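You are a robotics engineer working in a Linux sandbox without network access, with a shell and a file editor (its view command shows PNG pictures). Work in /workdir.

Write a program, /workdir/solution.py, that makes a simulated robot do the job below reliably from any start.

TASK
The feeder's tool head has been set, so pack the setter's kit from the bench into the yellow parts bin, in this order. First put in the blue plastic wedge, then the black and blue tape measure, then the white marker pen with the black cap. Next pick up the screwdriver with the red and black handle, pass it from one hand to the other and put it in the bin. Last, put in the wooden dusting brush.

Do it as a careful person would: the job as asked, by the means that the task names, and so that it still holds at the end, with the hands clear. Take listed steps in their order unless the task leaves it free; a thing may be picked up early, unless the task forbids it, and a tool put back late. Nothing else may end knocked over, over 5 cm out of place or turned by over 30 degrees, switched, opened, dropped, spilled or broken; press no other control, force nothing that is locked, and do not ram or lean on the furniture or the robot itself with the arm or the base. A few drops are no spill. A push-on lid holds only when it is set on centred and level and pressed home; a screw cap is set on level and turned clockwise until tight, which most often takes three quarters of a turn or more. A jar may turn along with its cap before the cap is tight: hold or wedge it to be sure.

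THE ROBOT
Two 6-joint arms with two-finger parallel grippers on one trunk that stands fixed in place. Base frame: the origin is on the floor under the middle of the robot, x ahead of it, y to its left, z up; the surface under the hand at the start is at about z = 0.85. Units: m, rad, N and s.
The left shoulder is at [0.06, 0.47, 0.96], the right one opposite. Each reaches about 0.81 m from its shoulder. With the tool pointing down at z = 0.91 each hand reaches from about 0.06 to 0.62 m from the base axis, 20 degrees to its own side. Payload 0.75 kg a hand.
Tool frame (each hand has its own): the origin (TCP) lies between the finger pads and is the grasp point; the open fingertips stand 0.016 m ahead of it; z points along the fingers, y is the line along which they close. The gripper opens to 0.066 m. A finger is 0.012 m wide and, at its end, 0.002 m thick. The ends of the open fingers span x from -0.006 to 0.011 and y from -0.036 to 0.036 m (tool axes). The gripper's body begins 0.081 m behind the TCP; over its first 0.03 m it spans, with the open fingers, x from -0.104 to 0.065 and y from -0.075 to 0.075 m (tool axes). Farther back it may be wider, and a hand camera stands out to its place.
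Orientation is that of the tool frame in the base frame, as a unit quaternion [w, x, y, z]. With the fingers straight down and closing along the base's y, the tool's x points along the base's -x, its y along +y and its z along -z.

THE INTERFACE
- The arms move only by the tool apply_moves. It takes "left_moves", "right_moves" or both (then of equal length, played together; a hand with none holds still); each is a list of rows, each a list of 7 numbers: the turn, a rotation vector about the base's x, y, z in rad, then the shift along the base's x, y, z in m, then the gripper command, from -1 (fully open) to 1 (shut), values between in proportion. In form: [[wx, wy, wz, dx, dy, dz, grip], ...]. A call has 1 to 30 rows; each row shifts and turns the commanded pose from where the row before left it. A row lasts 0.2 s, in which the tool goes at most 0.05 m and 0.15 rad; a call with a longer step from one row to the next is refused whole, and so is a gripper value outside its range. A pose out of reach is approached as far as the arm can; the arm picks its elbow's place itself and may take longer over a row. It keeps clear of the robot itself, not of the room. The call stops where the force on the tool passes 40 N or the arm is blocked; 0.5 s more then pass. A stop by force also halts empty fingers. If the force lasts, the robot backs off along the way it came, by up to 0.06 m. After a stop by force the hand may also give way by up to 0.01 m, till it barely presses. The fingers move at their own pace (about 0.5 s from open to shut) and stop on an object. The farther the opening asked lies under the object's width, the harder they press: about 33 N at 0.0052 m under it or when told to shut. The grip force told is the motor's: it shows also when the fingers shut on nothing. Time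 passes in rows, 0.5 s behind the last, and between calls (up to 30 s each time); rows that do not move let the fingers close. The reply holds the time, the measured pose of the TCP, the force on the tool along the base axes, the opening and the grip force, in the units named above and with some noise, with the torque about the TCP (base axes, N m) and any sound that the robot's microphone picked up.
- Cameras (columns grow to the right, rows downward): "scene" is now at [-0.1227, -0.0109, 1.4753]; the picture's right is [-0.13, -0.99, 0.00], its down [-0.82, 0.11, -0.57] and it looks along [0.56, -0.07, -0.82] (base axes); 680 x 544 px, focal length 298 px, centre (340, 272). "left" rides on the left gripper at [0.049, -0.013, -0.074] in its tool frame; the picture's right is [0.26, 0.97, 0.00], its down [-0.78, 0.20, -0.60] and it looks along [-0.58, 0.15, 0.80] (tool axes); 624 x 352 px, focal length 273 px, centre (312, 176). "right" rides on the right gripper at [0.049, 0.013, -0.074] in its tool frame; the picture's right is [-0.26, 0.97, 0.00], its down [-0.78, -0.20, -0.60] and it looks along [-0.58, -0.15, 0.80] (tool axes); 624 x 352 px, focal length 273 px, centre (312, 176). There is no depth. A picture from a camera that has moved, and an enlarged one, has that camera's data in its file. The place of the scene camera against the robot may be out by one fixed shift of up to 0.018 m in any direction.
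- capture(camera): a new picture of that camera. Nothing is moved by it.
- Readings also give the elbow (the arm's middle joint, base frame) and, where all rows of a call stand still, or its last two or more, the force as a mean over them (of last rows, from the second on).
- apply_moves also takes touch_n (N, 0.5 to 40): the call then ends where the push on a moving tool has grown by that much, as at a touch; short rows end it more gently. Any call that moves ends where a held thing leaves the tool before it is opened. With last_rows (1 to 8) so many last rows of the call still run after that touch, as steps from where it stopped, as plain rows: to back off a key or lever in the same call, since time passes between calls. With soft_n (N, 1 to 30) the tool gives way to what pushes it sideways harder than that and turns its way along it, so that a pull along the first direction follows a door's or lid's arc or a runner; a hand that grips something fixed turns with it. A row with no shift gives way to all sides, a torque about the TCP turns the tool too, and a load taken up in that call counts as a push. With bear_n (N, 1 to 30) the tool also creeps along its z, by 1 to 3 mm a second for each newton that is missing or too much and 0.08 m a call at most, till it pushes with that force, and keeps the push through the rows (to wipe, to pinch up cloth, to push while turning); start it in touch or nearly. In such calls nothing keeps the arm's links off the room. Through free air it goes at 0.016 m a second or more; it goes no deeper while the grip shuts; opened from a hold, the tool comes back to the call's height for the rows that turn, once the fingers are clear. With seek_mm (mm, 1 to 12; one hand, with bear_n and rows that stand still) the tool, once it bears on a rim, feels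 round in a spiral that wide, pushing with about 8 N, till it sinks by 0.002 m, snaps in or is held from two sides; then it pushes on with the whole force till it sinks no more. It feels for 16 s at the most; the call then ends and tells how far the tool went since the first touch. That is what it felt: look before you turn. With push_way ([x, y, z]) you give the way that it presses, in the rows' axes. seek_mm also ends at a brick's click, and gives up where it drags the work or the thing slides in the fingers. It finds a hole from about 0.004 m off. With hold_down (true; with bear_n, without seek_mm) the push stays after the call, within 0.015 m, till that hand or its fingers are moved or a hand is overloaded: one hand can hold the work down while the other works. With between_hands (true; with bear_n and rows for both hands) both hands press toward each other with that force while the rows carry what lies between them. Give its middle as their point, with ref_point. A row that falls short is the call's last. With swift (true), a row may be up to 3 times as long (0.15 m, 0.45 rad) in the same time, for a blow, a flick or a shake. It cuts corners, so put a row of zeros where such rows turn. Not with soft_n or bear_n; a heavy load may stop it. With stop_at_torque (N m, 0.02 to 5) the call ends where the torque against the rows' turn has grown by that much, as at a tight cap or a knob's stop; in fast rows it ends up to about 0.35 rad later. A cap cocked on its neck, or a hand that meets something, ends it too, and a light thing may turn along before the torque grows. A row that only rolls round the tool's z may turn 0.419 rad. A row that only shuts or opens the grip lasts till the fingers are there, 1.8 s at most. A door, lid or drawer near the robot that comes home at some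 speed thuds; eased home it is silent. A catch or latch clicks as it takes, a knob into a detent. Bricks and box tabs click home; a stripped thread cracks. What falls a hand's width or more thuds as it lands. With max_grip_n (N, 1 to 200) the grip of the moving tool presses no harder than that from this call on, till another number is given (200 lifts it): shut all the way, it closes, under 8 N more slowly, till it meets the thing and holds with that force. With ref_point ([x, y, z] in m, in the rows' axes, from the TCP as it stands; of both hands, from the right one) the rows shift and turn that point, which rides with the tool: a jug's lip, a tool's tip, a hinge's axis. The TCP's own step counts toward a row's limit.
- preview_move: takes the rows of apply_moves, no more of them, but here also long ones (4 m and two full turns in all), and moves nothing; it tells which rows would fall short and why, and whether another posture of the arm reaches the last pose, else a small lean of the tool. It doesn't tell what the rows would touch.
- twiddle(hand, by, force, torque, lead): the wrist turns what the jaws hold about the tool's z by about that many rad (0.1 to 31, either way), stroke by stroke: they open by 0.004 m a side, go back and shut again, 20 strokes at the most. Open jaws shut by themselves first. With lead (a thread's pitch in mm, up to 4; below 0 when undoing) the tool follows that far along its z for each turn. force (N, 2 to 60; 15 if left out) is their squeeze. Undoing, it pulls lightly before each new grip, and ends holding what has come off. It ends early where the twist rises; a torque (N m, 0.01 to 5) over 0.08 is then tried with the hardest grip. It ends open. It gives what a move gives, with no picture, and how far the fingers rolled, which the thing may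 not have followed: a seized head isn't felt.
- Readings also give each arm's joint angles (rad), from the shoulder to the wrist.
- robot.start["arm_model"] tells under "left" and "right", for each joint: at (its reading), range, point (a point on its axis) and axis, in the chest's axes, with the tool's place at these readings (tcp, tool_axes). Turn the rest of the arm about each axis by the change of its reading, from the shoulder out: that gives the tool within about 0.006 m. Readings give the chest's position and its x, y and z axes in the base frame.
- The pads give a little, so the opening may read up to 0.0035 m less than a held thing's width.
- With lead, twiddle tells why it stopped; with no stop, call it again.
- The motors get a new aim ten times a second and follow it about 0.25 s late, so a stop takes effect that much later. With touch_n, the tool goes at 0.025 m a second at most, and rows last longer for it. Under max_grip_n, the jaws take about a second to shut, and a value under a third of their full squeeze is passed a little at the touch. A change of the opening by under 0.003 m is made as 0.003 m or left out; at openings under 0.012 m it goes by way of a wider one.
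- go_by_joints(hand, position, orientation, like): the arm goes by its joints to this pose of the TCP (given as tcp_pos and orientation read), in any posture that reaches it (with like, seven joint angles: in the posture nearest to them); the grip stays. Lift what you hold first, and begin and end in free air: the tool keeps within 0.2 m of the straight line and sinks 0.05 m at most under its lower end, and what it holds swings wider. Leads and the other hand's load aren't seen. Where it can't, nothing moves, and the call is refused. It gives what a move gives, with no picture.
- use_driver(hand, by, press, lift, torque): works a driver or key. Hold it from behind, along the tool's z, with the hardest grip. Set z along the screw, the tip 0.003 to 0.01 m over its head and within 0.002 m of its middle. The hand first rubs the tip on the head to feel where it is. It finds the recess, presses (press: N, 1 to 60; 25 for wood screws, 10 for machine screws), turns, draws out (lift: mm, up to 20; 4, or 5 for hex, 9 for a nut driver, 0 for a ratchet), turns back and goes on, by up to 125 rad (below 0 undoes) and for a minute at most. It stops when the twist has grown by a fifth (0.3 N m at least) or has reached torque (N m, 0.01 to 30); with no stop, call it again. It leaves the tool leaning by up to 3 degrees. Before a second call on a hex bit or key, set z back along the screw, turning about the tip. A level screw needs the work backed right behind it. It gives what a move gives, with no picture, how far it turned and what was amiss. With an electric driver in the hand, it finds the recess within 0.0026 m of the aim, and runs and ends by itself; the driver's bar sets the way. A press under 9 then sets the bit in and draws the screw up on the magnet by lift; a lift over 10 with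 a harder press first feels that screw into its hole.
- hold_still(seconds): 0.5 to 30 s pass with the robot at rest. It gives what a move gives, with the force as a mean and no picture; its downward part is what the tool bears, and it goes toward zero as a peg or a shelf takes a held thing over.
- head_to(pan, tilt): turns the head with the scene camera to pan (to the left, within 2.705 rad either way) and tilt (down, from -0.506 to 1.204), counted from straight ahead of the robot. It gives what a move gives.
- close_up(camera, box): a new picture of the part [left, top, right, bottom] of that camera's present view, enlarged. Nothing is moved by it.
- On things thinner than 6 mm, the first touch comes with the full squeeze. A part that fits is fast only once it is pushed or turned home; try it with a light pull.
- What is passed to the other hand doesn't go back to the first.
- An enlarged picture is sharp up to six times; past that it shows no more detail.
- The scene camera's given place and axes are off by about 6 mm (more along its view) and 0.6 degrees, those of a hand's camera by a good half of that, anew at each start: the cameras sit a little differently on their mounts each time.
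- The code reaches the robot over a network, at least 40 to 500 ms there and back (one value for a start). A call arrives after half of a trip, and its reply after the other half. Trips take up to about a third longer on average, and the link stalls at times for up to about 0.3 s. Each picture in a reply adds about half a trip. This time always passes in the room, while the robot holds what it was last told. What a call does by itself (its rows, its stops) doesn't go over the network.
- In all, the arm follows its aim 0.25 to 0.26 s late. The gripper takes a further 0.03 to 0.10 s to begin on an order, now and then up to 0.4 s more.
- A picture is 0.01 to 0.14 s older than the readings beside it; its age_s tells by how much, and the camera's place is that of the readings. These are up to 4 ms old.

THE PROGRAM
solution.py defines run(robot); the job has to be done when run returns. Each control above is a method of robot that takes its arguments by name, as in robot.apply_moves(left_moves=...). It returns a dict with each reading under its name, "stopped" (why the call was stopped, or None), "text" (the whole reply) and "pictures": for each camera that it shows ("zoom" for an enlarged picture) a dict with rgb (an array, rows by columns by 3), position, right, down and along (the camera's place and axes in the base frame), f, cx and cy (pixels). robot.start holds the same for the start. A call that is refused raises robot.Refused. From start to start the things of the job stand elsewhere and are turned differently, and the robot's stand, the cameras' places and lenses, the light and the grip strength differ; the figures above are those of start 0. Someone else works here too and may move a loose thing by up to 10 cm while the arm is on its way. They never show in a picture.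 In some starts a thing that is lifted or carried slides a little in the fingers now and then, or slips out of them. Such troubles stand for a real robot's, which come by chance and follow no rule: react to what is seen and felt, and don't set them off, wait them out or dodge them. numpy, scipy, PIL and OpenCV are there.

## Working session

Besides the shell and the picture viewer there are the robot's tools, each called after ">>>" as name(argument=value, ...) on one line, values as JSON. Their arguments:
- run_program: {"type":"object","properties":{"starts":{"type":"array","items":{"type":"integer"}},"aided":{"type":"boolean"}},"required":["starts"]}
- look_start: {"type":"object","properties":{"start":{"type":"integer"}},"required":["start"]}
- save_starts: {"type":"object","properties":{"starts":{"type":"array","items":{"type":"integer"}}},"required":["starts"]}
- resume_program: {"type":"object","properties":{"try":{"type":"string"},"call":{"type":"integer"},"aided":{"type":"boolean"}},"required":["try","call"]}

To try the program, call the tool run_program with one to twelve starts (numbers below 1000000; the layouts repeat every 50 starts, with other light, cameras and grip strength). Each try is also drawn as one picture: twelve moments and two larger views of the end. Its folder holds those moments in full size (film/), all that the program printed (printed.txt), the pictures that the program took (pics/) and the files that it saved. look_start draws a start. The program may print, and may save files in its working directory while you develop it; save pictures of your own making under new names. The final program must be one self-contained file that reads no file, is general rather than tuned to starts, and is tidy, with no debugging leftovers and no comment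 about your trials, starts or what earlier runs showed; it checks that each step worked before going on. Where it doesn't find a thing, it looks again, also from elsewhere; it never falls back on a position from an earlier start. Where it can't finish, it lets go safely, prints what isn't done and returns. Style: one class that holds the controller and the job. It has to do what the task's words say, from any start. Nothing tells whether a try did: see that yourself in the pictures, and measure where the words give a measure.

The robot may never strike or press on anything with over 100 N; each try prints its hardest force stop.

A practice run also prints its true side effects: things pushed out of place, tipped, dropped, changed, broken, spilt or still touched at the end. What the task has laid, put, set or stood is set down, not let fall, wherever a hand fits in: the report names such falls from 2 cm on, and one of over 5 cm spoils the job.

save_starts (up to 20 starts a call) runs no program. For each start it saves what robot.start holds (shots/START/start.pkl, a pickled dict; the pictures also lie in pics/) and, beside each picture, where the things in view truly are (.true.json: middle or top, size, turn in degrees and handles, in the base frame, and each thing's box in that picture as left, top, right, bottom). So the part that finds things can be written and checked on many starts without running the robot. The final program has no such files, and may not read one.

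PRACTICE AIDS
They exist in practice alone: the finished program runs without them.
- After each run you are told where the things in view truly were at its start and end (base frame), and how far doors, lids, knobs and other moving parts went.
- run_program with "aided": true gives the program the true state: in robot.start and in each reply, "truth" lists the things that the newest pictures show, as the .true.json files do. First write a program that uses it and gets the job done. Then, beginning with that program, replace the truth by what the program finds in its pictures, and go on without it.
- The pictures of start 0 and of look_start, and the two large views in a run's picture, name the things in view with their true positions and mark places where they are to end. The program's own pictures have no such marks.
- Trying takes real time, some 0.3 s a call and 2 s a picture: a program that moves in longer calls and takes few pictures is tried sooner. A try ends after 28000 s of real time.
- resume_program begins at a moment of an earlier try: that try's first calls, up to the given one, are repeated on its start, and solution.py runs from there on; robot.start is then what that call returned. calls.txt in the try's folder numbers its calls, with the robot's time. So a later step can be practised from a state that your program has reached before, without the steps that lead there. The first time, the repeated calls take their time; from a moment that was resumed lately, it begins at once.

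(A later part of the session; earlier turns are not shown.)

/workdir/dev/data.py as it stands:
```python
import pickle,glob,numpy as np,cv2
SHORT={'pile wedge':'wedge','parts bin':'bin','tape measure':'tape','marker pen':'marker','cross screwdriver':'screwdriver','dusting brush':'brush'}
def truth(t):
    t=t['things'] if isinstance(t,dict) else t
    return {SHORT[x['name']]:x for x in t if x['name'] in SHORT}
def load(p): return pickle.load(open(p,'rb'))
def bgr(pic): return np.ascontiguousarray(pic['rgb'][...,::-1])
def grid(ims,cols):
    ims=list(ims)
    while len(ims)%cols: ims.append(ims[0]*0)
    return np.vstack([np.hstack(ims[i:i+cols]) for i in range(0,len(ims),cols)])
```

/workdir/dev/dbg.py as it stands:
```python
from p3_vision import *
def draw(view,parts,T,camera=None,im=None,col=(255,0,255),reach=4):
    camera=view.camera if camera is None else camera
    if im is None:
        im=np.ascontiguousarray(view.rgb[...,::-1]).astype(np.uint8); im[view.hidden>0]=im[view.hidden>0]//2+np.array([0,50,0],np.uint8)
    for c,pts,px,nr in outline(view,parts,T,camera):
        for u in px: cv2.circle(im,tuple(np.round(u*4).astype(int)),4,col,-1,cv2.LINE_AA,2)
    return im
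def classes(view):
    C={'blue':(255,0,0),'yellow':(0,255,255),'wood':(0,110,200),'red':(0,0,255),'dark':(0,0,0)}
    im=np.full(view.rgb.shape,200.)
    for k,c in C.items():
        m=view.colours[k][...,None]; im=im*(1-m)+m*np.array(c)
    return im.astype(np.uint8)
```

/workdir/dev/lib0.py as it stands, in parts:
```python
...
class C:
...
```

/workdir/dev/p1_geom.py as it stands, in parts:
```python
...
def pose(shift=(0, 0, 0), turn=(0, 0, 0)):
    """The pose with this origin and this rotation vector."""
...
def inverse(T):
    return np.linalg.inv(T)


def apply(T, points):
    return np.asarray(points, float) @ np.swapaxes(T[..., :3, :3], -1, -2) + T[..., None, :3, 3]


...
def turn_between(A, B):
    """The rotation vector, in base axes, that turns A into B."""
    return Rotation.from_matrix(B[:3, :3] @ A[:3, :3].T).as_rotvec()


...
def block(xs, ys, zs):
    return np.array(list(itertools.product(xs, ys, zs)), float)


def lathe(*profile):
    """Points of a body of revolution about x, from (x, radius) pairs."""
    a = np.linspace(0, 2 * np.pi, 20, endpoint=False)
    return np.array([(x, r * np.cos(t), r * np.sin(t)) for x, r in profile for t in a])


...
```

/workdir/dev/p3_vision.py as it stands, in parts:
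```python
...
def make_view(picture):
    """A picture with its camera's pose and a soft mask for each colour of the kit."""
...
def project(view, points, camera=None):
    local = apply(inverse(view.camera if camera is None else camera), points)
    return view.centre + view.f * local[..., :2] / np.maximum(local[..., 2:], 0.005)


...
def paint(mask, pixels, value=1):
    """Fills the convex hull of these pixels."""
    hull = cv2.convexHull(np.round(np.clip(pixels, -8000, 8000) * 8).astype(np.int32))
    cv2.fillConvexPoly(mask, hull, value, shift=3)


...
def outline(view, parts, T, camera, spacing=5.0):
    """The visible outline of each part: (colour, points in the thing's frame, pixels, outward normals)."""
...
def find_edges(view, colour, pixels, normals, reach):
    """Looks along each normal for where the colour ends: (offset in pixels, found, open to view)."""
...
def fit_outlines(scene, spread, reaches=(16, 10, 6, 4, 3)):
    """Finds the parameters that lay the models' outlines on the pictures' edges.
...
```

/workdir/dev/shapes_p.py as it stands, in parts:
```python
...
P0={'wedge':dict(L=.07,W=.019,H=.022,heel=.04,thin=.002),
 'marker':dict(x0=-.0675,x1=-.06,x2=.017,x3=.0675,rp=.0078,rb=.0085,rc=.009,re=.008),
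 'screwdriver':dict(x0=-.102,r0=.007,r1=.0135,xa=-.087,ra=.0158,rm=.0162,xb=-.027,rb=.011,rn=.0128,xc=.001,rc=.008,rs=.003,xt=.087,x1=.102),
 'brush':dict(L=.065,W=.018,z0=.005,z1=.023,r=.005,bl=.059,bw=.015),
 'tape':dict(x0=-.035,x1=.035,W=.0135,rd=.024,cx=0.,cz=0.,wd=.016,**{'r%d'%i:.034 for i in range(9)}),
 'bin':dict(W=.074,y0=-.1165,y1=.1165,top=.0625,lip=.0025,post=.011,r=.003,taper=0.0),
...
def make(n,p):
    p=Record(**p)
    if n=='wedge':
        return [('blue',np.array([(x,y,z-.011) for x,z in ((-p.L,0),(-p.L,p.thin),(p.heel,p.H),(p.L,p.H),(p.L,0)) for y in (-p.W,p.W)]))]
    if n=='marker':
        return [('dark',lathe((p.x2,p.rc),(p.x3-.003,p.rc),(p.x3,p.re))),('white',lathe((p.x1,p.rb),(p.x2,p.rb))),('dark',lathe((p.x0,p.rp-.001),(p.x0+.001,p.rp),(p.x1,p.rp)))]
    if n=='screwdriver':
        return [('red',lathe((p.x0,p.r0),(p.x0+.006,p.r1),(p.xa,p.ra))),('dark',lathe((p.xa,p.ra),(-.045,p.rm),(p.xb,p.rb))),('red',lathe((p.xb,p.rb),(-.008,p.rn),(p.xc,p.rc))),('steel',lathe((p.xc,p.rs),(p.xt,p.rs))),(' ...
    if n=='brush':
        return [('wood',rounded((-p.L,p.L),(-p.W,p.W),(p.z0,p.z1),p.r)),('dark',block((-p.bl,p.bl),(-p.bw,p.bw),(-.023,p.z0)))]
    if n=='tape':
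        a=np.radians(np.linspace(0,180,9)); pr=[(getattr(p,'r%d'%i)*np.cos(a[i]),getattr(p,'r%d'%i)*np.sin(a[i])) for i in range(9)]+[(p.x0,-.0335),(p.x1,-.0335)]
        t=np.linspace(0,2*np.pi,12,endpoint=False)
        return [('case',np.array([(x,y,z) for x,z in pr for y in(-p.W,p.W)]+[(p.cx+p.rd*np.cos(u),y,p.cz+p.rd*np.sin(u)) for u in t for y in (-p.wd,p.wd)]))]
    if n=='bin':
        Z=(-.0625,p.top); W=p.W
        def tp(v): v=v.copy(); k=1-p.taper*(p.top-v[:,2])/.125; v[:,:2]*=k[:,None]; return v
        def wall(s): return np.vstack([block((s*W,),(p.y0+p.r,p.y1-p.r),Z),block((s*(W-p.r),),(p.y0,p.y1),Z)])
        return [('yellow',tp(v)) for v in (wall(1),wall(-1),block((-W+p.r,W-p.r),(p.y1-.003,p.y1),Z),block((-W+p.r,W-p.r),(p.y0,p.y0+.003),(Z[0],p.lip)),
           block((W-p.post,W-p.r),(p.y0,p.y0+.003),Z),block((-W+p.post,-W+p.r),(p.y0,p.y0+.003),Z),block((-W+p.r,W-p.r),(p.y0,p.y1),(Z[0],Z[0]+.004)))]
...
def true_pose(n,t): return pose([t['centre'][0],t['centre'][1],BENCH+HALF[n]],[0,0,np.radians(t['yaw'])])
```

View /workdir/tmp/a.png

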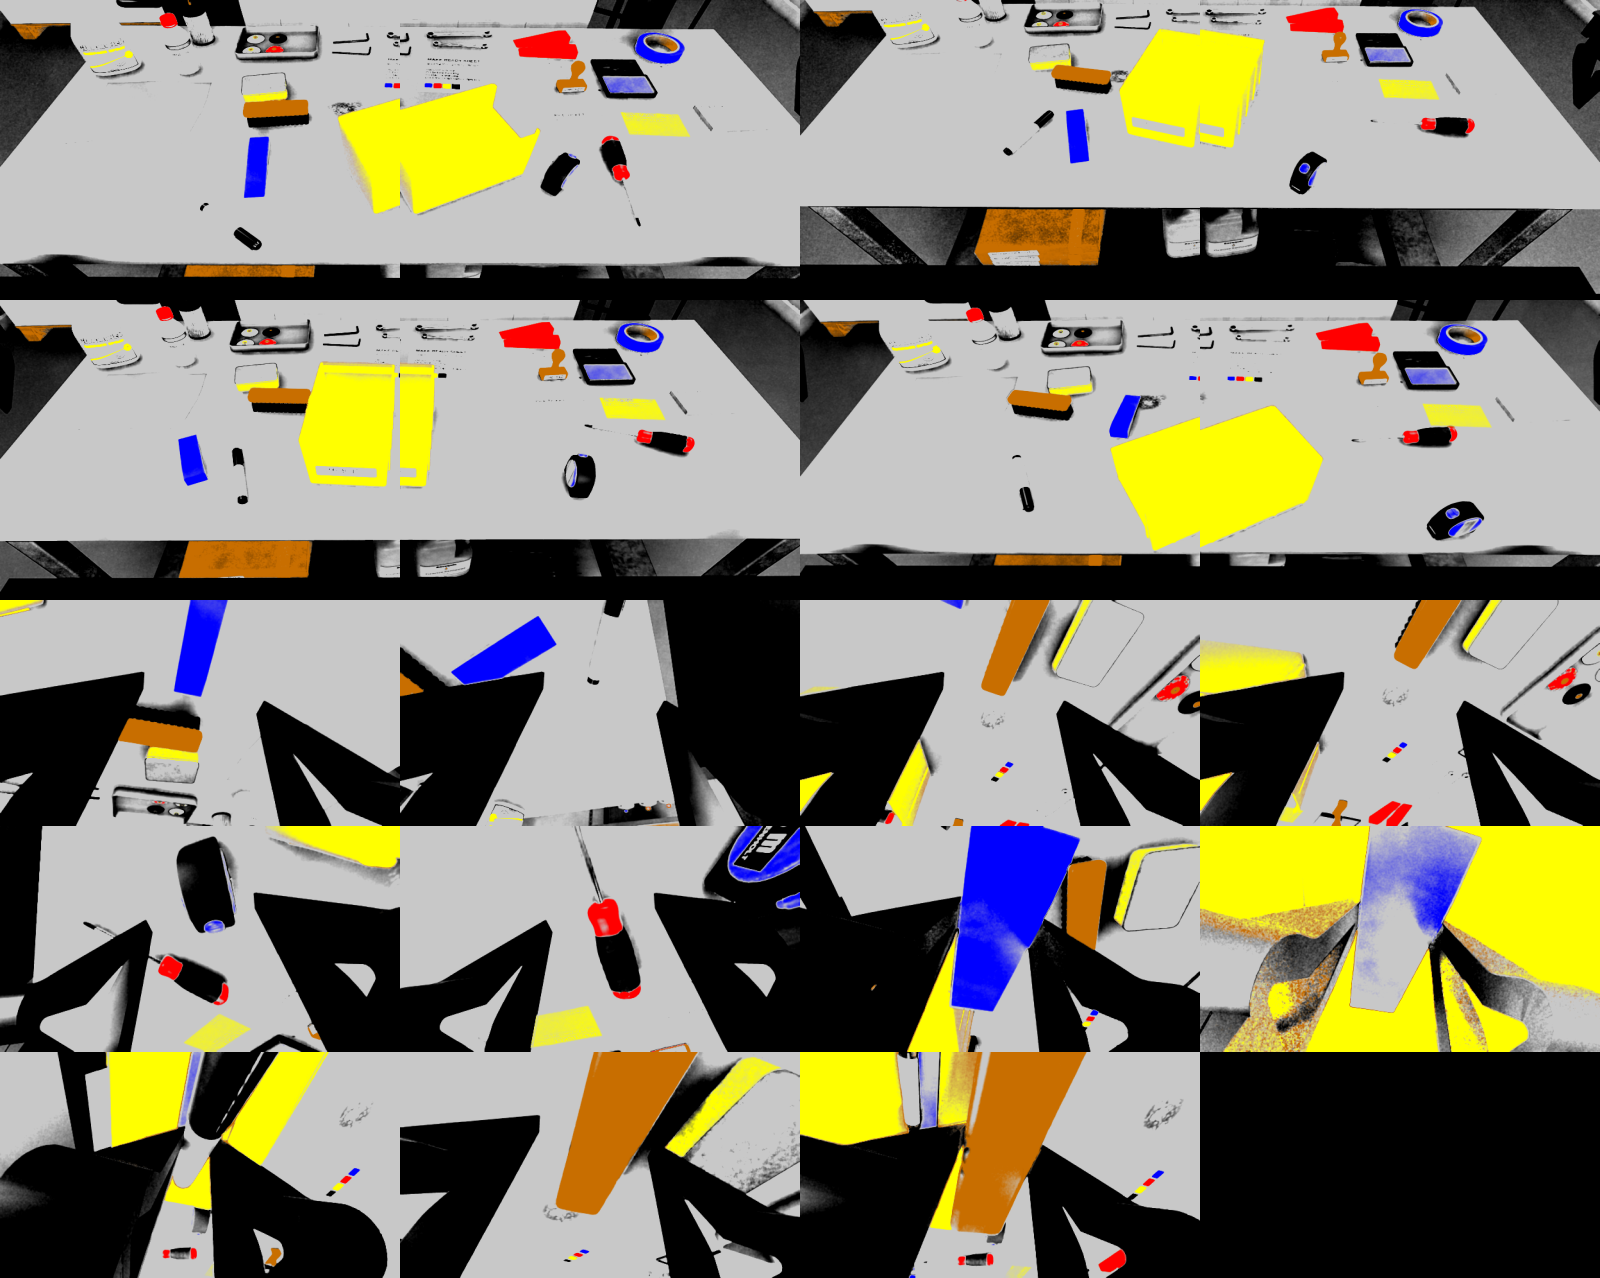

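```bash
cd /workdir && cat > dev/fitshape.py <<'EOF'
import sys; sys.path.insert(0,'dev')
from data import *
from dbg import *
from shapes_p import *
from scipy.optimize import least_squares
import copy,json
P=copy.deepcopy(P0)
D=[]
for s in (0,2,3,5,7,8,10,12):
    L=load(f'runs/005_start{s}/log.pkl'); T=truth(L[0]['truth'])
    V={SHORT[e['tag']]:make_view(e['pic']) for e in L[3:]}
    D.append(Record(s=s,V=V,T={n:true_pose(n,T[n]) for n in V},E=np.eye(4)))
names=list(P)
for it in range(4):
    S={n:make(n,P[n]) for n in P}
    for d in D:
        if it==0:
            # coarse start from centroids
            best=None
            for n,v in d.V.items():
                if n!='bin':
                    for c,vs in S['bin']: pass
            A=[];b=[]
            for n,c in (('wedge','blue'),('tape','case'),('screwdriver','red'),('brush','wood')):
                v=d.V[n]; m=np.zeros(v.hidden.shape,np.uint8)
                for cc,vs in S[n]:
                    if cc==c: paint(m,project(v,apply(d.T[n],vs)))
                r=cv2.matchTemplate(np.pad(v.colours[c]-.5,70).astype('f4'),m.astype('f4'),cv2.TM_CCORR)
                o=np.array(np.unravel_index(r.argmax(),r.shape))[::-1]-70
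                A.append(n); b.append(project(v,d.T[n][None,:3,3])[0]+o)
            f=lambda x: np.concatenate([project(d.V[n],d.T[n][None,:3,3],d.V[n].camera@pose(x[:3],x[3:]))[0]-u for n,u in zip(A,b)]+[x[:3]/.005,x[3:]/.005])
            x=least_squares(f,np.zeros(6),loss='soft_l1').x; d.E=pose(x[:3],x[3:]); d.T0=dict(d.T)
        def scene(x):
            return [(d.V[n],S[n],d.T0[n]@pose([x[6+3*i],x[7+3*i],0],[0,0,x[8+3*i]]),d.V[n].camera@d.E@pose(x[:3],x[3:6])) for i,n in enumerate(names)]
        x,m,_=fit_outlines(scene,[.005]*3+[.005]*3+[.0004,.0004,.005]*6,(20,12,8,6,4) if it==0 else (8,6,4))
        for (v,_,T,c),n in zip(scene(x),names): d.T[n]=T
        d.E=d.E@pose(x[:3],x[3:6])
        if it==3: print(d.s,'matched %.2f'%m,(d.E[:3,3]*1000).round(1),np.degrees(turn_between(np.eye(4),d.E)).round(2))
    for n in names:
        keys=list(P[n]); marks=[]
        for d in D:
            v=d.V[n]; cam=v.camera@d.E
            for k,part in enumerate(S[n]):
                if part[0] in('white','steel'): continue
                for c,pts,px,nr in outline(v,S[n],d.T[n],cam,3.0):
                    if c!=part[0]: continue
                    own=np.abs((project(v,apply(d.T[n],part[1]),cam)@nr.T).max(0)-(px*nr).sum(1))<.01
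                    off,found,free=find_edges(v,c,px,nr,8); ok=found&own
                    marks.append((v,cam,d.T[n],k,nr[ok],((px*nr).sum(1)+off)[ok]))
        x0=np.array([P0[n][k] for k in keys])
        def f(x):
            s=make(n,dict(zip(keys,x)))
            return np.concatenate([(project(v,apply(T,s[k][1]),cam)@nr.T).max(0)-e for v,cam,T,k,nr,e in marks]+[(x-x0)/.002])
        r=least_squares(f,np.array([P[n][k] for k in keys]),loss='cauchy',x_scale=.001,diff_step=None,max_nfev=15)
        P[n]=dict(zip(keys,r.x))
        if it==3: print(n,'med %.2f'%np.median(abs(r.fun)),{k:round(float(v),4) for k,v in P[n].items()})
json.dump(P,open('dev/shapes.json','w'))
S={n:make(n,P[n]) for n in P}
ims=[]
for d in (D[1],D[5]):
    for n in names:
        v=d.V[n]; im=draw(v,S[n],d.T[n],v.camera@d.E)
        u=project(v,d.T[n][None,:3,3],v.camera@d.E)[0].astype(int)
        if n=='bin': ims.append(cv2.resize(im[40:493],(480,320)))
        else: ims.append(np.pad(im,((200,200),(300,300),(0,0)))[u[1]+40:u[1]+360,u[0]+60:u[0]+540])
cv2.imwrite('tmp/a.png',grid(ims,3))
EOF
time python3 dev/fitshape.py
```

```text
0 matched 0.65 [ 2.  -1.5 12.8] [ 0.27  0.35 -0.16]
2 matched 0.75 [10.8  7.6 10.8] [0.53 0.47 0.14]
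3 matched 0.76 [17.5 10.5 -8.8] [ 0.05  0.03 -0.19]
5 matched 0.76 [-3.4 -2.7 13.3] [-0.02  0.1   0.08]
7 matched 0.72 [-12.9   7.7   8.2] [ 1.   -0.02  0.29]
8 matched 0.68 [-9.1 13.8 -4.8] [-0.11  0.44 -0.46]
10 matched 0.62 [9.5 8.4 0.9] [-0.18 -0.56  0.11]
12 matched 0.71 [2.2 5.7 8.9] [0.41 0.01 0.23]
wedge med 0.27 {'L': 0.0701, 'W': 0.0187, 'H': 0.0217, 'heel': 0.0421, 'thin': 0.0012}
marker med 0.79 {'x0': -0.0682, 'x1': -0.0609, 'x2': 0.0188, 'x3': 0.0667, 'rp': 0.0088, 'rb': 0.0085, 'rc': 0.0096, 're': 0.008}
screwdriver med 1.60 {'x0': -0.0996, 'r0': 0.013, 'r1': 0.017, 'xa': -0.0857, 'ra': 0.0162, 'rm': 0.0158, 'xb': -0.0243, 'rb': 0.0096, 'rn': 0.0125, 'xc': -0.0012, 'rc': 0.0082, 'rs': 0.0007, 'xt': 0.0646, 'x1': 0.2588}
brush med 0.42 {'L': 0.0651, 'W': 0.018, 'z0': 0.0057, 'z1': 0.023, 'r': 0.0055, 'bl': 0.0605, 'bw': 0.0157}
tape med 1.04 {'x0': -0.0362, 'x1': 0.0371, 'W': 0.014, 'rd': 0.0239, 'cx': 0.0006, 'cz': -0.0007, 'wd': 0.0147, 'r0': 0.0339, 'r1': 0.0344, 'r2': 0.0348, 'r3': 0.0338, 'r4': 0.0323, 'r5': 0.0318, 'r6': 0.0337, 'r7': 0.0345, 'r8': 0.0344}
bin med 0.33 {'W': 0.0745, 'y0': -0.116, 'y1': 0.1171, 'top': 0.0615, 'lip': 0.0065, 'post': 0.0112, 'r': 0.0029, 'taper': 0.0228}
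real	0m13.099s
user	0m16.360s
sys	0m1.157s
```

View /workdir/tmp/a.png

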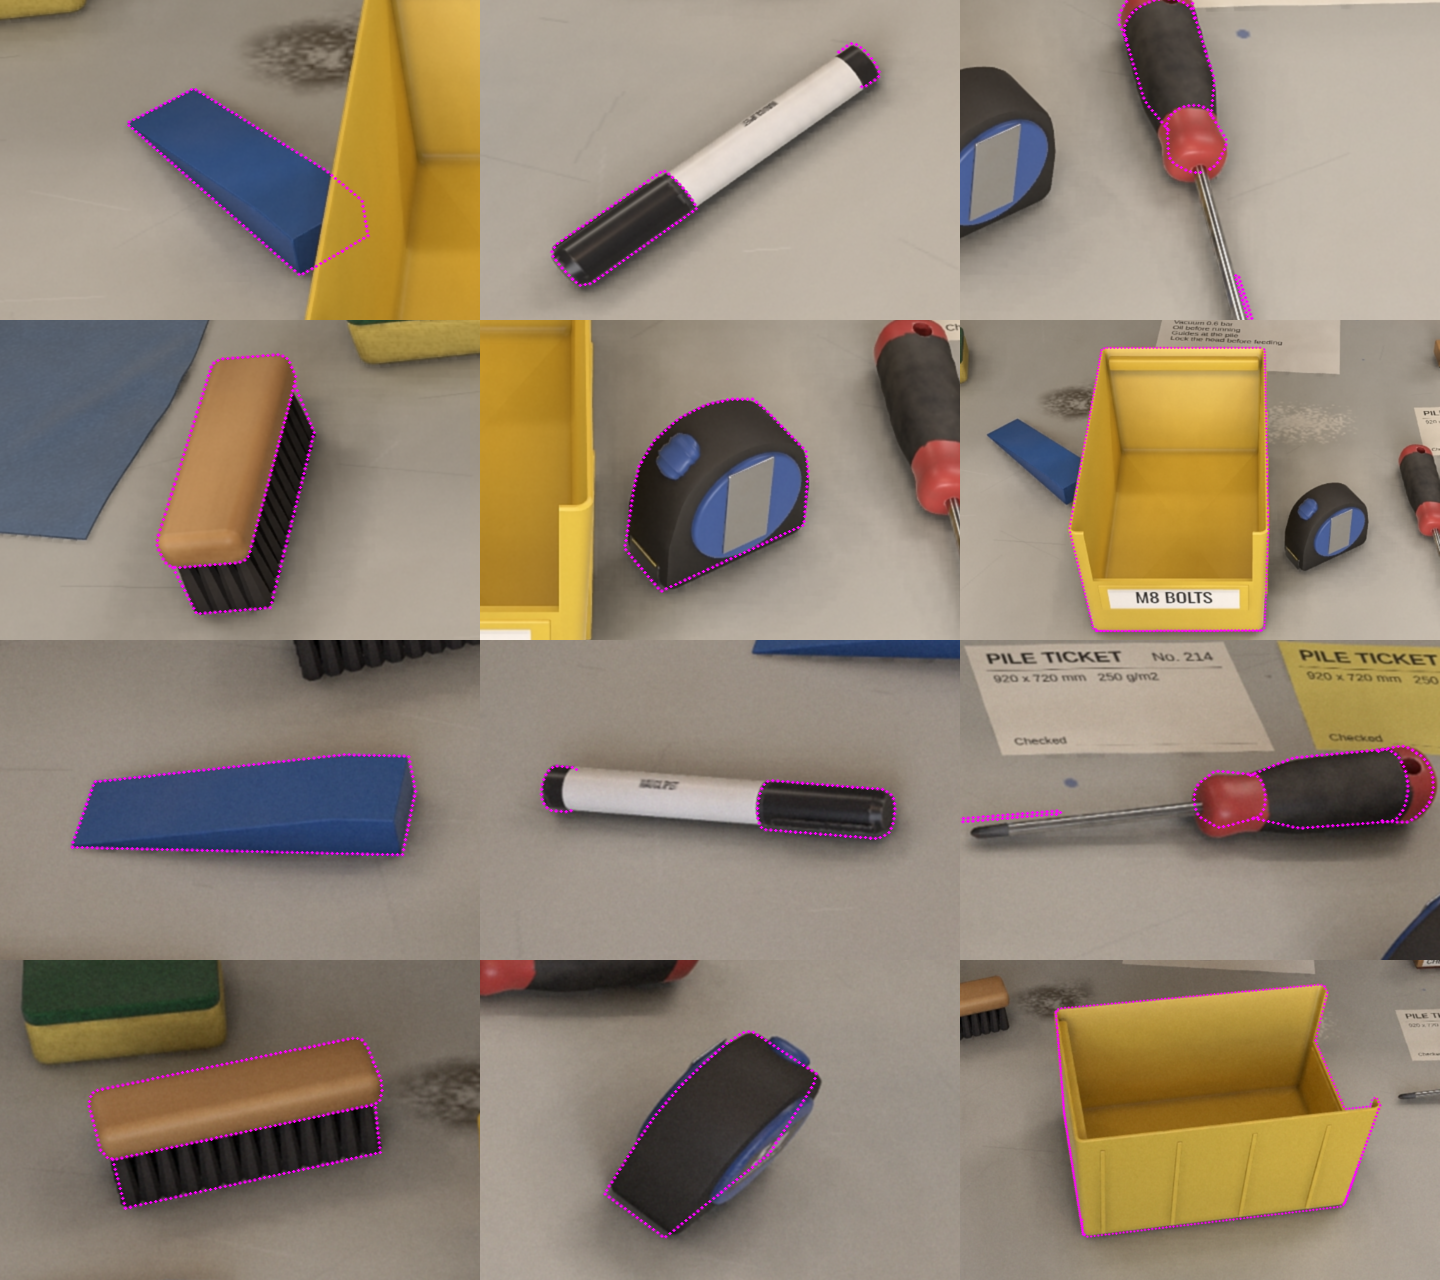

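```bash
cd /workdir && python3 - <<'EOF'
s=open('dev/shapes_p.py').read()
s=s.replace("rs=.003,xt=.087,x1=.102)","oy=0.,oz=0.,pitch=0.,yaw=0.)").replace("wd=.016,","wd=.016,oy=0.,")
s=s.replace("""        return [('red',lathe((p.x0""","""        p.rs,p.xt,p.x1=.003,.087,.102
        return [(c,v+[0,p.oy,p.oz]+np.outer(v[:,0]+.05,[0,p.yaw,p.pitch])*10) for c,v in [('red',lathe((p.x0""").replace("(p.x1,.001)))]","(p.x1,.001)))]]")
s=s.replace("for y in (-p.wd,p.wd)]))]","for y in (-p.wd,p.wd)])+[0,p.oy,0])]")
open('dev/shapes_p.py','w').write(s)
EOF
python3 dev/fitshape.py | tail -6; python3 - <<'EOF'
import cv2
im=cv2.imread('/workdir/tmp/a.png')
import numpy as np
cv2.imwrite('/workdir/tmp/a.png',np.vstack([np.hstack([im[0:320,960:],im[320:640,480:960]]),np.hstack([im[640:960,960:],im[960:,480:960]])]))
EOF
cat > tmp/v.py <<'EOF'
import sys; sys.path.insert(0,'dev')
from data import *
from dbg import *
out=[]
for h in ('left','right'):
    acc=0
    for i in range(20):
        v=make_view(load(f'shots/{i}/start.pkl')['pictures'][h]); acc=acc+v.colours['dark']/20
    out.append((255*(1-acc)).astype(np.uint8))
cv2.imwrite('tmp/b.png',np.hstack(out))
EOF
python3 tmp/v.py
```

```text
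wedge med 0.28 {'L': 0.0701, 'W': 0.0187, 'H': 0.0217, 'heel': 0.0417, 'thin': 0.0013}
marker med 0.80 {'x0': -0.0682, 'x1': -0.061, 'x2': 0.0188, 'x3': 0.0667, 'rp': 0.0089, 'rb': 0.0085, 'rc': 0.0097, 're': 0.008}
screwdriver med 0.79 {'x0': -0.0997, 'r0': 0.0126, 'r1': 0.0171, 'xa': -0.0855, 'ra': 0.017, 'rm': 0.0173, 'xb': -0.0244, 'rb': 0.0128, 'rn': 0.0136, 'xc': -0.0035, 'rc': 0.0123, 'oy': 0.0003, 'oz': -0.0025, 'pitch': -0.0056, 'yaw': -0.0009}
brush med 0.41 {'L': 0.0651, 'W': 0.018, 'z0': 0.0057, 'z1': 0.023, 'r': 0.0055, 'bl': 0.0605, 'bw': 0.0158}
tape med 1.10 {'x0': -0.0364, 'x1': 0.037, 'W': 0.0139, 'rd': 0.0251, 'cx': 0.0035, 'cz': -0.0006, 'wd': 0.0148, 'oy': 0.0004, 'r0': 0.0344, 'r1': 0.0357, 'r2': 0.0346, 'r3': 0.0352, 'r4': 0.033, 'r5': 0.0312, 'r6': 0.0338, 'r7': 0.0347, 'r8': 0.0346}
bin med 0.32 {'W': 0.0746, 'y0': -0.1161, 'y1': 0.1171, 'top': 0.0615, 'lip': 0.0067, 'post': 0.0112, 'r': 0.0031, 'taper': 0.0231}
```

View /workdir/tmp/a.png

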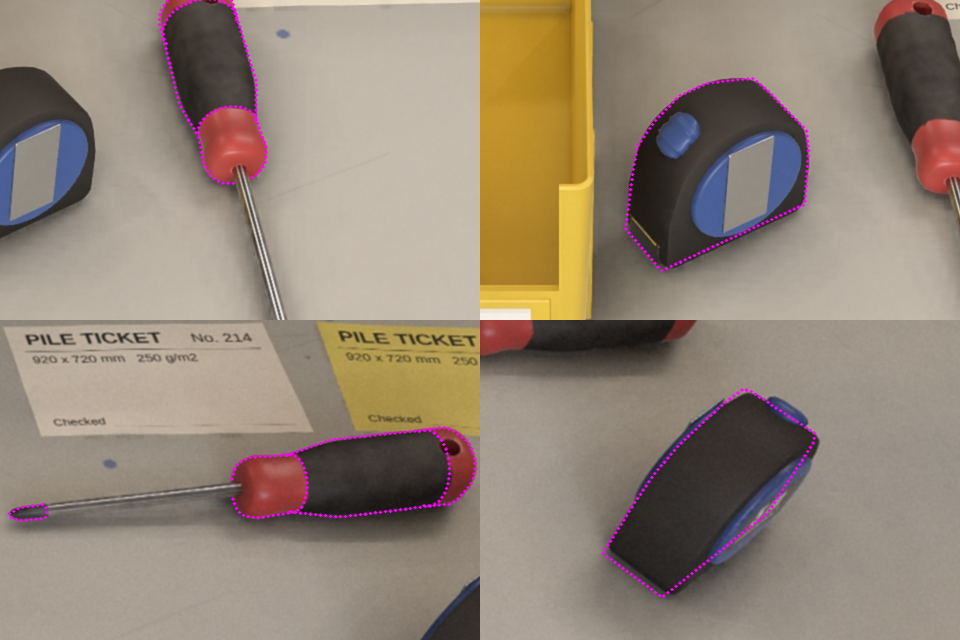

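View /workdir/tmp/b.png

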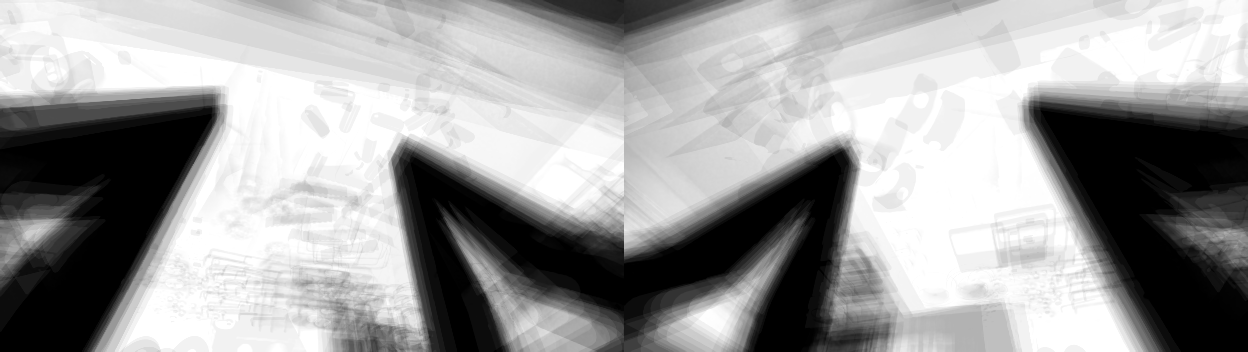

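```bash
cd /workdir && python3 - <<'EOF'
s=open('dev/shapes_p.py').read()
a=s.index("        return [('case'"); b=s.index("    if n=='bin':")
s=s[:a]+"""        return [('case',v+[0,p.oy,0]) for v in (np.array([(x,y,z) for x,z in pr for y in(-p.W,p.W)]),np.array([(p.cx+p.rd*np.cos(u),y,p.cz+p.rd*np.sin(u)) for u in t for y in (-p.wd,p.wd)]),np.array([(x,y,z) for x,z in ((p.bx-.004,p.bz+.004),(p.bx+.004,p.bz-.004),(.015,.015)) for y in (-.006,.006)]))]\n"""+s[b:]
s=s.replace("wd=.016,oy=0.,","wd=.0165,oy=0.,bx=.023,bz=.03,").replace("np.linspace(0,2*np.pi,12,","np.linspace(0,2*np.pi,16,")
open('dev/shapes_p.py','w').write(s)
EOF
python3 dev/fitshape.py | grep tape; cat > dev/fitfinger.py <<'EOF'
import sys; sys.path.insert(0,'dev')
from data import *
from dbg import *
from scipy.optimize import least_squares
def tool(o,h):
    q=o[h+'_orientation']; T=np.eye(4); T[:3,:3]=Rotation.from_quat([*q[1:],q[0]]).as_matrix(); T[:3,3]=o[h+'_tcp_pos']; return T
F0=dict(xa=-.004,xb=.008,yi=0.,yo=.002,Xa=-.027,Xb=.031,Yi=.003,Yo=.026)
def fingers(p,g):
    p=Record(**p)
    v=np.vstack([block((p.xa,p.xb),(p.yi,p.yo),(.016,)),block((p.Xa,p.Xb),(p.Yi,p.Yo),(-.04,))])+[0,g/2,0]
    return [('dark',v),('dark',v*[1,-1,1])]
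D=[]
for i in range(20):
    o=load(f'shots/{i}/start.pkl')
    for h in ('left','right'):
        v=make_view(o['pictures'][h]); D.append(Record(v=v,h=h,T=tool(o,h),g=o[h+'_finger_gap'],x=np.zeros(6)))
for h in ('left','right'):
    M=np.array([inverse(d.T)@d.v.camera for d in D if d.h==h]); print(h,M.mean(0).round(4)[:3],M.std(0).max())
P=dict(F0)
SP=[.002]*3+[.004]*3
for it in range(4):
    for d in D:
        d.x,d.m,_=fit_outlines(lambda x:[(d.v,fingers(P,d.g),d.T,d.v.camera@pose(x[:3],x[3:]))],SP,(24,14,8,5,4))
    marks=[]
    for d in D:
        cam=d.v.camera@pose(d.x[:3],d.x[3:])
        for k,part in enumerate(fingers(P,d.g)):
            for c,pts,px,nr in outline(d.v,[part],d.T,cam):
                off,ok,_=find_edges(d.v,c,px,nr,10); marks.append((d,k,pts[ok],nr[ok],((px*nr).sum(1)+off)[ok]))
    keys=list(P); x0=np.array([F0[k] for k in keys]); xc=np.array([P[k] for k in keys])
    # weights of each outline point on the vertices
    from scipy.optimize import nnls
    W=[]
    for d,k,pts,nr,e in marks:
        V=fingers(P,d.g)[k][1]; best=np.zeros((len(pts),8)); 
        for n,p in enumerate(pts):
            bb=(1,)
            for a in range(8):
                for b in range(a):
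                    t=(p-V[a])@(V[b]-V[a])/((V[b]-V[a])**2).sum(); r=np.linalg.norm(V[a]+t*(V[b]-V[a])-p)
                    if r<bb[0]: bb=(r,a,b,t)
            best[n,bb[1]]=1-bb[3]; best[n,bb[2]]=bb[3]
        W.append(best)
    idx={id(d):i for i,d in enumerate(D)}
    def f(x):
        p=dict(zip(keys,x[:8])); X=x[8:].reshape(-1,6); C=pose(X[:,:3],X[:,3:]); Fg=fingers(p,.066)
        return np.concatenate([((project(d.v,apply(d.T,w@Fg[k][1]),d.v.camera@C[idx[id(d)]])*nr).sum(1)-e)/2 for w,(d,k,pts,nr,e) in zip(W,marks)]+[(x[:8]-x0)/.003,(X/SP).ravel()])
    x=np.concatenate([xc]+[d.x for d in D])
    for _ in range(3):
        e=f(x); J=np.stack([(f(x+s)-e)/1e-6 for s in 1e-6*np.eye(len(x))],1); w=1/(1+e**2); w[-len(x):]=1
        x=x-np.linalg.solve(J.T@(w[:,None]*J),J.T@(w*e))
    P=dict(zip(keys,x[:8])); X=x[8:].reshape(-1,6)
    print({k:round(float(v),4) for k,v in P.items()},'m %.2f'%np.mean([d.m for d in D]),np.min([d.m for d in D]),X.mean(0).round(4),X.std(0).round(4))
ims=[cv2.resize(draw(d.v,fingers(P,d.g),d.T,d.v.camera@pose(d.x[:3],d.x[3:])),(468,264)) for d in D[:2]+[min(D,key=lambda d:d.m)]]
L=load('runs/006_start16/log.pkl')
for e in L:
    if e['tag'] in('pile wedge:held','marker pen:held','marker pen:in'):
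        if e['cam']=='left':
            v=make_view(e['pic']); d=D[32]; ims.append(cv2.resize(draw(v,fingers(P,e['o']['left_finger_gap']),tool(e['o'],'left'),v.camera@pose(d.x[:3],d.x[3:])),(468,264)))
cv2.imwrite('tmp/a.png',grid(ims,3))
EOF
time python3 dev/fitfinger.py
```

```text
tape med 1.00 {'x0': -0.0359, 'x1': 0.037, 'W': 0.0139, 'rd': 0.0329, 'cx': 0.0011, 'cz': -0.0002, 'wd': 0.0141, 'oy': 0.0004, 'bx': 0.0245, 'bz': 0.0285, 'r0': 0.034, 'r1': 0.0347, 'r2': 0.0348, 'r3': 0.0345, 'r4': 0.0325, 'r5': 0.0322, 'r6': 0.0338, 'r7': 0.0347, 'r8': 0.0347}
bin med 0.30 {'W': 0.0746, 'y0': -0.1166, 'y1': 0.1169, 'top': 0.0616, 'lip': 0.0066, 'post': 0.0111, 'r': 0.003, 'taper': 0.0256}
left [[ 2.562e-01 -7.754e-01 -5.771e-01  4.860e-02]
 [ 9.666e-01  2.053e-01  1.532e-01 -1.280e-02]
 [-3.000e-04 -5.971e-01  8.022e-01 -7.400e-02]] 0.0012531324464286405
right [[-2.562e-01 -7.758e-01 -5.767e-01  4.860e-02]
 [ 9.666e-01 -2.053e-01 -1.533e-01  1.290e-02]
 [ 5.000e-04 -5.967e-01  8.025e-01 -7.390e-02]] 0.0010391321386649418
{'xa': -0.0024, 'xb': 0.0077, 'yi': -0.0003, 'yo': -0.0096, 'Xa': -0.0314, 'Xb': 0.0262, 'Yi': 0.0079, 'Yo': 0.0281} m 0.16 0.09642857142857143 [ 0.0003  0.0004 -0.0005  0.0001 -0.0003  0.0011] [0.0018 0.0016 0.002  0.0033 0.0021 0.0031]
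{'xa': 0.0007, 'xb': 0.0087, 'yi': 0.0003, 'yo': -0.0069, 'Xa': -0.0319, 'Xb': 0.0214, 'Yi': 0.007, 'Yo': 0.0273} m 0.13 0.08960573476702509 [-0.0005 -0.0001  0.0005 -0.0002 -0.      0.0004] [0.0026 0.002  0.0015 0.0044 0.0026 0.0091]
{'xa': 0.0002, 'xb': 0.0096, 'yi': -0.0006, 'yo': -0.0028, 'Xa': -0.0323, 'Xb': 0.0204, 'Yi': 0.0077, 'Yo': 0.0261} m 0.29 0.20229007633587787 [-0.0003 -0.0004  0.001  -0.0006  0.     -0.0003] [0.002  0.0023 0.0016 0.0027 0.0029 0.0091]
{'xa': 0.0005, 'xb': 0.0096, 'yi': 0.0015, 'yo': -0.001, 'Xa': -0.0309, 'Xb': 0.0212, 'Yi': 0.0086, 'Yo': 0.0249} m 0.59 0.36466165413533835 [-0.0002 -0.0012  0.0017  0.0008  0.0003  0.0008] [0.0016 0.0021 0.0028 0.0027 0.0028 0.0036]
real	0m17.068s
user	0m18.348s
sys	0m0.222s
```

View /workdir/tmp/a.png

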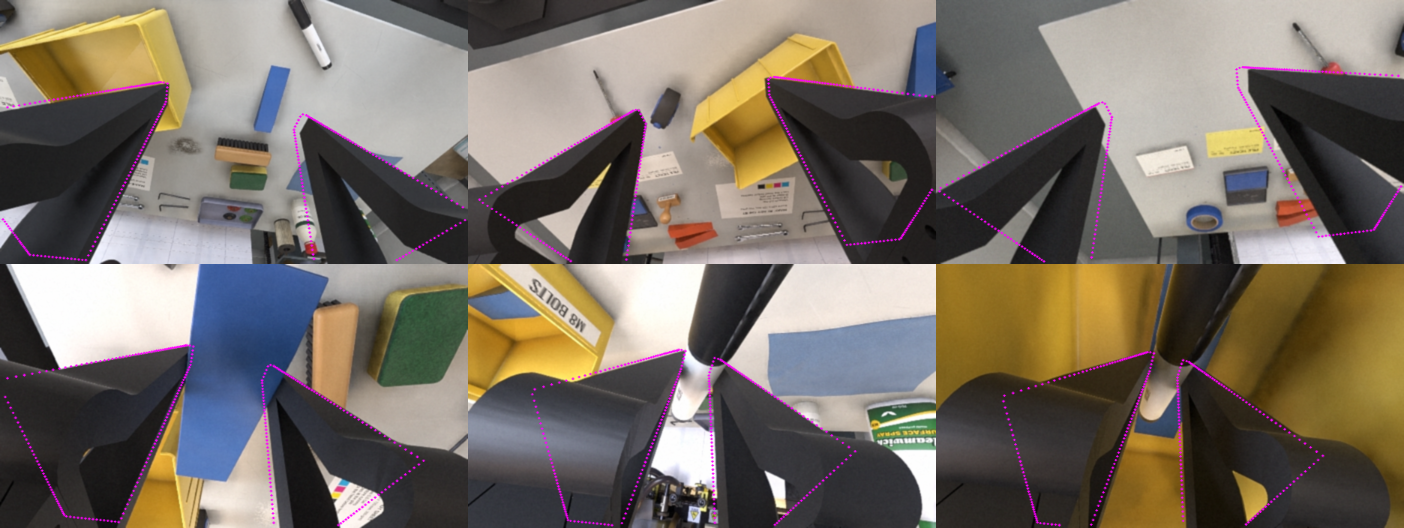

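```bash
cd /workdir && cat > tmp/v.py <<'EOF'
import sys; sys.path.insert(0,'dev')
from data import *
from dbg import *
M=np.array([[.2562,-.7754,-.5771,.0486],[.9666,.2053,.1532,-.0128],[0,-.5971,.8022,-.074],[0,0,0,1]])
acc=0
for i in range(20):
    P=load(f'shots/{i}/start.pkl')['pictures']
    acc=acc+make_view(P['left']).colours['dark']/40+make_view(P['right']).colours['dark'][:,::-1]/40
m=(acc>.55).astype(np.uint8)
cs,_=cv2.findContours(m,cv2.RETR_EXTERNAL,cv2.CHAIN_APPROX_NONE)
for c in cs:
    if cv2.contourArea(c)>8000 and c[:,0,1].max()>340:
        p=cv2.approxPolyDP(c,1.5,True)[:,0]
        for u in p:
            r=M[:3,:3]@np.array([(u[0]-311.5)/273.3,(u[1]-175.5)/273.3,1])
            print(u,[(M[:3,3]+r*(z-M[2,3])/r[2])[:2].round(4).tolist() for z in (.016,-.02,-.04)])
        print()
EOF
python3 tmp/v.py
```

```text
[400 148] [[0.0052, 0.0337], [0.0225, 0.0151], [0.0322, 0.0048]]
[399 153] [[0.003, 0.0343], [0.0212, 0.0155], [0.0314, 0.005]]
[395 157] [[0.0009, 0.0336], [0.02, 0.0151], [0.0306, 0.0047]]
[393 169] [[-0.0046, 0.0353], [0.0167, 0.0161], [0.0285, 0.0054]]
[408 238] [[-0.0412, 0.0604], [-0.0053, 0.0311], [0.0147, 0.0149]]
[409 254] [[-0.0525, 0.0667], [-0.0121, 0.0349], [0.0104, 0.0172]]
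[411 257] [[-0.0545, 0.0689], [-0.0133, 0.0362], [0.0096, 0.0181]]
[410 266] [[-0.0618, 0.072], [-0.0176, 0.0381], [0.0069, 0.0192]]
[414 273] [[-0.0671, 0.0772], [-0.0208, 0.0412], [0.0049, 0.0212]]
[413 279] [[-0.0726, 0.0794], [-0.0241, 0.0425], [0.0028, 0.022]]
[418 292] [[-0.0841, 0.0887], [-0.031, 0.0481], [-0.0015, 0.0255]]
[417 298] [[-0.0904, 0.0913], [-0.0348, 0.0497], [-0.0039, 0.0265]]
[421 315] [[-0.1089, 0.1039], [-0.0459, 0.0572], [-0.0109, 0.0313]]
[420 324] [[-0.1203, 0.1094], [-0.0528, 0.0605], [-0.0152, 0.0334]]
[422 325] [[-0.1213, 0.1114], [-0.0533, 0.0617], [-0.0156, 0.0341]]
[419 331] [[-0.13, 0.1137], [-0.0585, 0.0631], [-0.0189, 0.035]]
[421 338] [[-0.1397, 0.1205], [-0.0644, 0.0672], [-0.0225, 0.0376]]
[415 337] [[-0.1393, 0.1155], [-0.0642, 0.0642], [-0.0224, 0.0357]]
[415 340] [[-0.1438, 0.1179], [-0.0669, 0.0656], [-0.0241, 0.0366]]
[409 340] [[-0.145, 0.1135], [-0.0675, 0.063], [-0.0245, 0.0349]]
[407 338] [[-0.1423, 0.1106], [-0.066, 0.0612], [-0.0235, 0.0338]]
[410 337] [[-0.1403, 0.112], [-0.0647, 0.0621], [-0.0227, 0.0343]]
[407 333] [[-0.135, 0.1069], [-0.0615, 0.059], [-0.0208, 0.0324]]
[411 332] [[-0.1328, 0.109], [-0.0603, 0.0603], [-0.0199, 0.0332]]
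[405 329] [[-0.1297, 0.1027], [-0.0584, 0.0565], [-0.0188, 0.0308]]
[367 324] [[-0.1297, 0.0741], [-0.0584, 0.0393], [-0.0188, 0.02]]
[368 330] [[-0.1378, 0.0781], [-0.0633, 0.0417], [-0.0218, 0.0215]]
[360 330] [[-0.1393, 0.0726], [-0.0641, 0.0384], [-0.0224, 0.0195]]
[360 336] [[-0.1481, 0.076], [-0.0694, 0.0405], [-0.0257, 0.0207]]
[366 342] [[-0.1563, 0.0839], [-0.0744, 0.0452], [-0.0288, 0.0237]]
[367 338] [[-0.1499, 0.0821], [-0.0705, 0.0441], [-0.0264, 0.0231]]
[370 338] [[-0.1493, 0.0842], [-0.0701, 0.0454], [-0.0262, 0.0239]]
[372 351] [[-0.1702, 0.0944], [-0.0827, 0.0515], [-0.0341, 0.0277]]
[510 351] [[-0.1424, 0.1993], [-0.066, 0.1145], [-0.0236, 0.0673]]
[504 341] [[-0.1283, 0.183], [-0.0576, 0.1047], [-0.0182, 0.0612]]
[499 324] [[-0.1064, 0.162], [-0.0444, 0.0921], [-0.0099, 0.0532]]
[496 322] [[-0.1044, 0.1582], [-0.0432, 0.0898], [-0.0092, 0.0518]]
[496 313] [[-0.0939, 0.1502], [-0.0369, 0.085], [-0.0052, 0.0488]]
[458 243] [[-0.0382, 0.0865], [-0.0035, 0.0468], [0.0158, 0.0247]]
[460 241] [[-0.0366, 0.0866], [-0.0025, 0.0468], [0.0164, 0.0247]]
[456 235] [[-0.0331, 0.0821], [-0.0004, 0.0442], [0.0177, 0.0231]]
[457 233] [[-0.0317, 0.0818], [0.0004, 0.0439], [0.0183, 0.0229]]
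[480 252] [[-0.0416, 0.1015], [-0.0055, 0.0558], [0.0145, 0.0304]]
[514 286] [[-0.0639, 0.1401], [-0.0189, 0.0789], [0.0061, 0.0449]]
[524 291] [[-0.0669, 0.1495], [-0.0207, 0.0846], [0.005, 0.0485]]
[532 292] [[-0.0666, 0.1549], [-0.0205, 0.0878], [0.0051, 0.0506]]
[538 295] [[-0.0685, 0.1608], [-0.0216, 0.0914], [0.0044, 0.0528]]
[538 297] [[-0.0704, 0.1625], [-0.0228, 0.0924], [0.0037, 0.0534]]
[542 296] [[-0.0688, 0.164], [-0.0218, 0.0933], [0.0043, 0.054]]
[576 309] [[-0.0762, 0.1968], [-0.0263, 0.113], [0.0015, 0.0664]]
[576 312] [[-0.0793, 0.1999], [-0.0282, 0.1148], [0.0003, 0.0676]]
[587 317] [[-0.0829, 0.2124], [-0.0303, 0.1223], [-0.0011, 0.0723]]
[591 321] [[-0.0867, 0.2197], [-0.0326, 0.1267], [-0.0025, 0.075]]
[592 328] [[-0.0947, 0.2289], [-0.0374, 0.1322], [-0.0055, 0.0785]]
[602 336] [[-0.1029, 0.2466], [-0.0423, 0.1428], [-0.0086, 0.0852]]
[596 341] [[-0.1107, 0.2494], [-0.047, 0.1445], [-0.0116, 0.0863]]
[601 345] [[-0.1153, 0.259], [-0.0498, 0.1503], [-0.0133, 0.0899]]
[593 349] [[-0.1227, 0.2593], [-0.0542, 0.1504], [-0.0161, 0.09]]
[594 351] [[-0.1255, 0.2632], [-0.0559, 0.1528], [-0.0172, 0.0915]]
[623 351] [[-0.1197, 0.2852], [-0.0524, 0.166], [-0.015, 0.0998]]
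[623 244] [[-0.0175, 0.1674], [0.0089, 0.0953], [0.0236, 0.0553]]
[607 241] [[-0.0178, 0.1575], [0.0088, 0.0894], [0.0235, 0.0516]]
[606 238] [[-0.0161, 0.1551], [0.0098, 0.0879], [0.0242, 0.0506]]
[602 238] [[-0.0166, 0.1532], [0.0095, 0.0868], [0.024, 0.0499]]
[603 236] [[-0.0153, 0.1524], [0.0103, 0.0863], [0.0245, 0.0496]]
[598 237] [[-0.0165, 0.1506], [0.0095, 0.0853], [0.024, 0.0489]]
[590 231] [[-0.014, 0.1431], [0.0111, 0.0808], [0.025, 0.0461]]
[577 232] [[-0.0162, 0.1376], [0.0097, 0.0775], [0.0241, 0.044]]
[562 227] [[-0.0151, 0.1279], [0.0104, 0.0716], [0.0245, 0.0403]]
[412 146] [[0.0071, 0.0377], [0.0237, 0.0175], [0.0329, 0.0063]]

[212  97] [[0.0072, -0.0366], [0.0238, -0.0271], [0.033, -0.0218]]
[202  96] [[0.0067, -0.0399], [0.0235, -0.0291], [0.0328, -0.023]]
[115 104] [[-0.0038, -0.0687], [0.0171, -0.0464], [0.0288, -0.0339]]
[  0 109] [[-0.016, -0.1076], [0.0098, -0.0697], [0.0242, -0.0486]]
[  0 231] [[-0.0871, -0.1327], [-0.0328, -0.0847], [-0.0027, -0.0581]]
[  6 228] [[-0.0839, -0.129], [-0.0309, -0.0825], [-0.0015, -0.0567]]
[ 20 227] [[-0.0814, -0.1223], [-0.0294, -0.0785], [-0.0005, -0.0542]]
[ 17 221] [[-0.0772, -0.1222], [-0.0269, -0.0784], [0.0011, -0.0541]]
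[ 22 219] [[-0.0751, -0.1195], [-0.0256, -0.0768], [0.0019, -0.0531]]
[ 46 217] [[-0.0708, -0.1083], [-0.023, -0.0701], [0.0035, -0.0489]]
[ 58 219] [[-0.0708, -0.1032], [-0.023, -0.0671], [0.0035, -0.047]]
[ 54 225] [[-0.0757, -0.1062], [-0.026, -0.0688], [0.0016, -0.0481]]
[ 57 228] [[-0.0777, -0.1054], [-0.0272, -0.0684], [0.0009, -0.0478]]
[ 45 238] [[-0.0872, -0.1132], [-0.0329, -0.073], [-0.0027, -0.0507]]
[ 43 237] [[-0.0866, -0.1139], [-0.0325, -0.0735], [-0.0025, -0.051]]
[ 41 242] [[-0.0911, -0.116], [-0.0352, -0.0747], [-0.0042, -0.0518]]
[ 33 243] [[-0.0929, -0.1202], [-0.0363, -0.0772], [-0.0049, -0.0534]]
[ 29 248] [[-0.0979, -0.1234], [-0.0393, -0.0792], [-0.0067, -0.0546]]
[ 21 250] [[-0.1007, -0.128], [-0.041, -0.0819], [-0.0078, -0.0563]]
[ 18 253] [[-0.1039, -0.1304], [-0.0429, -0.0833], [-0.009, -0.0572]]
[ 18 257] [[-0.1076, -0.1316], [-0.0451, -0.0841], [-0.0104, -0.0577]]
[ 14 255] [[-0.1063, -0.133], [-0.0443, -0.0849], [-0.0099, -0.0582]]
[ 10 258] [[-0.1097, -0.136], [-0.0464, -0.0867], [-0.0112, -0.0593]]
[ 17 257] [[-0.1078, -0.1321], [-0.0452, -0.0844], [-0.0105, -0.0579]]
[ 15 263] [[-0.1139, -0.135], [-0.0489, -0.0861], [-0.0128, -0.059]]
[ 10 264] [[-0.1156, -0.138], [-0.0499, -0.0879], [-0.0134, -0.0601]]
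[  8 262] [[-0.1139, -0.1383], [-0.0489, -0.0881], [-0.0128, -0.0602]]
[  0 265] [[-0.118, -0.1435], [-0.0514, -0.0912], [-0.0143, -0.0622]]
[  0 351] [[-0.2452, -0.1883], [-0.1277, -0.1181], [-0.0624, -0.0791]]
[ 94 350] [[-0.2242, -0.1165], [-0.1151, -0.075], [-0.0545, -0.052]]
[217 120] [[-0.0009, -0.0345], [0.0189, -0.0258], [0.0299, -0.021]]
[218 106] [[0.0045, -0.0345], [0.0221, -0.0258], [0.0319, -0.021]]
```

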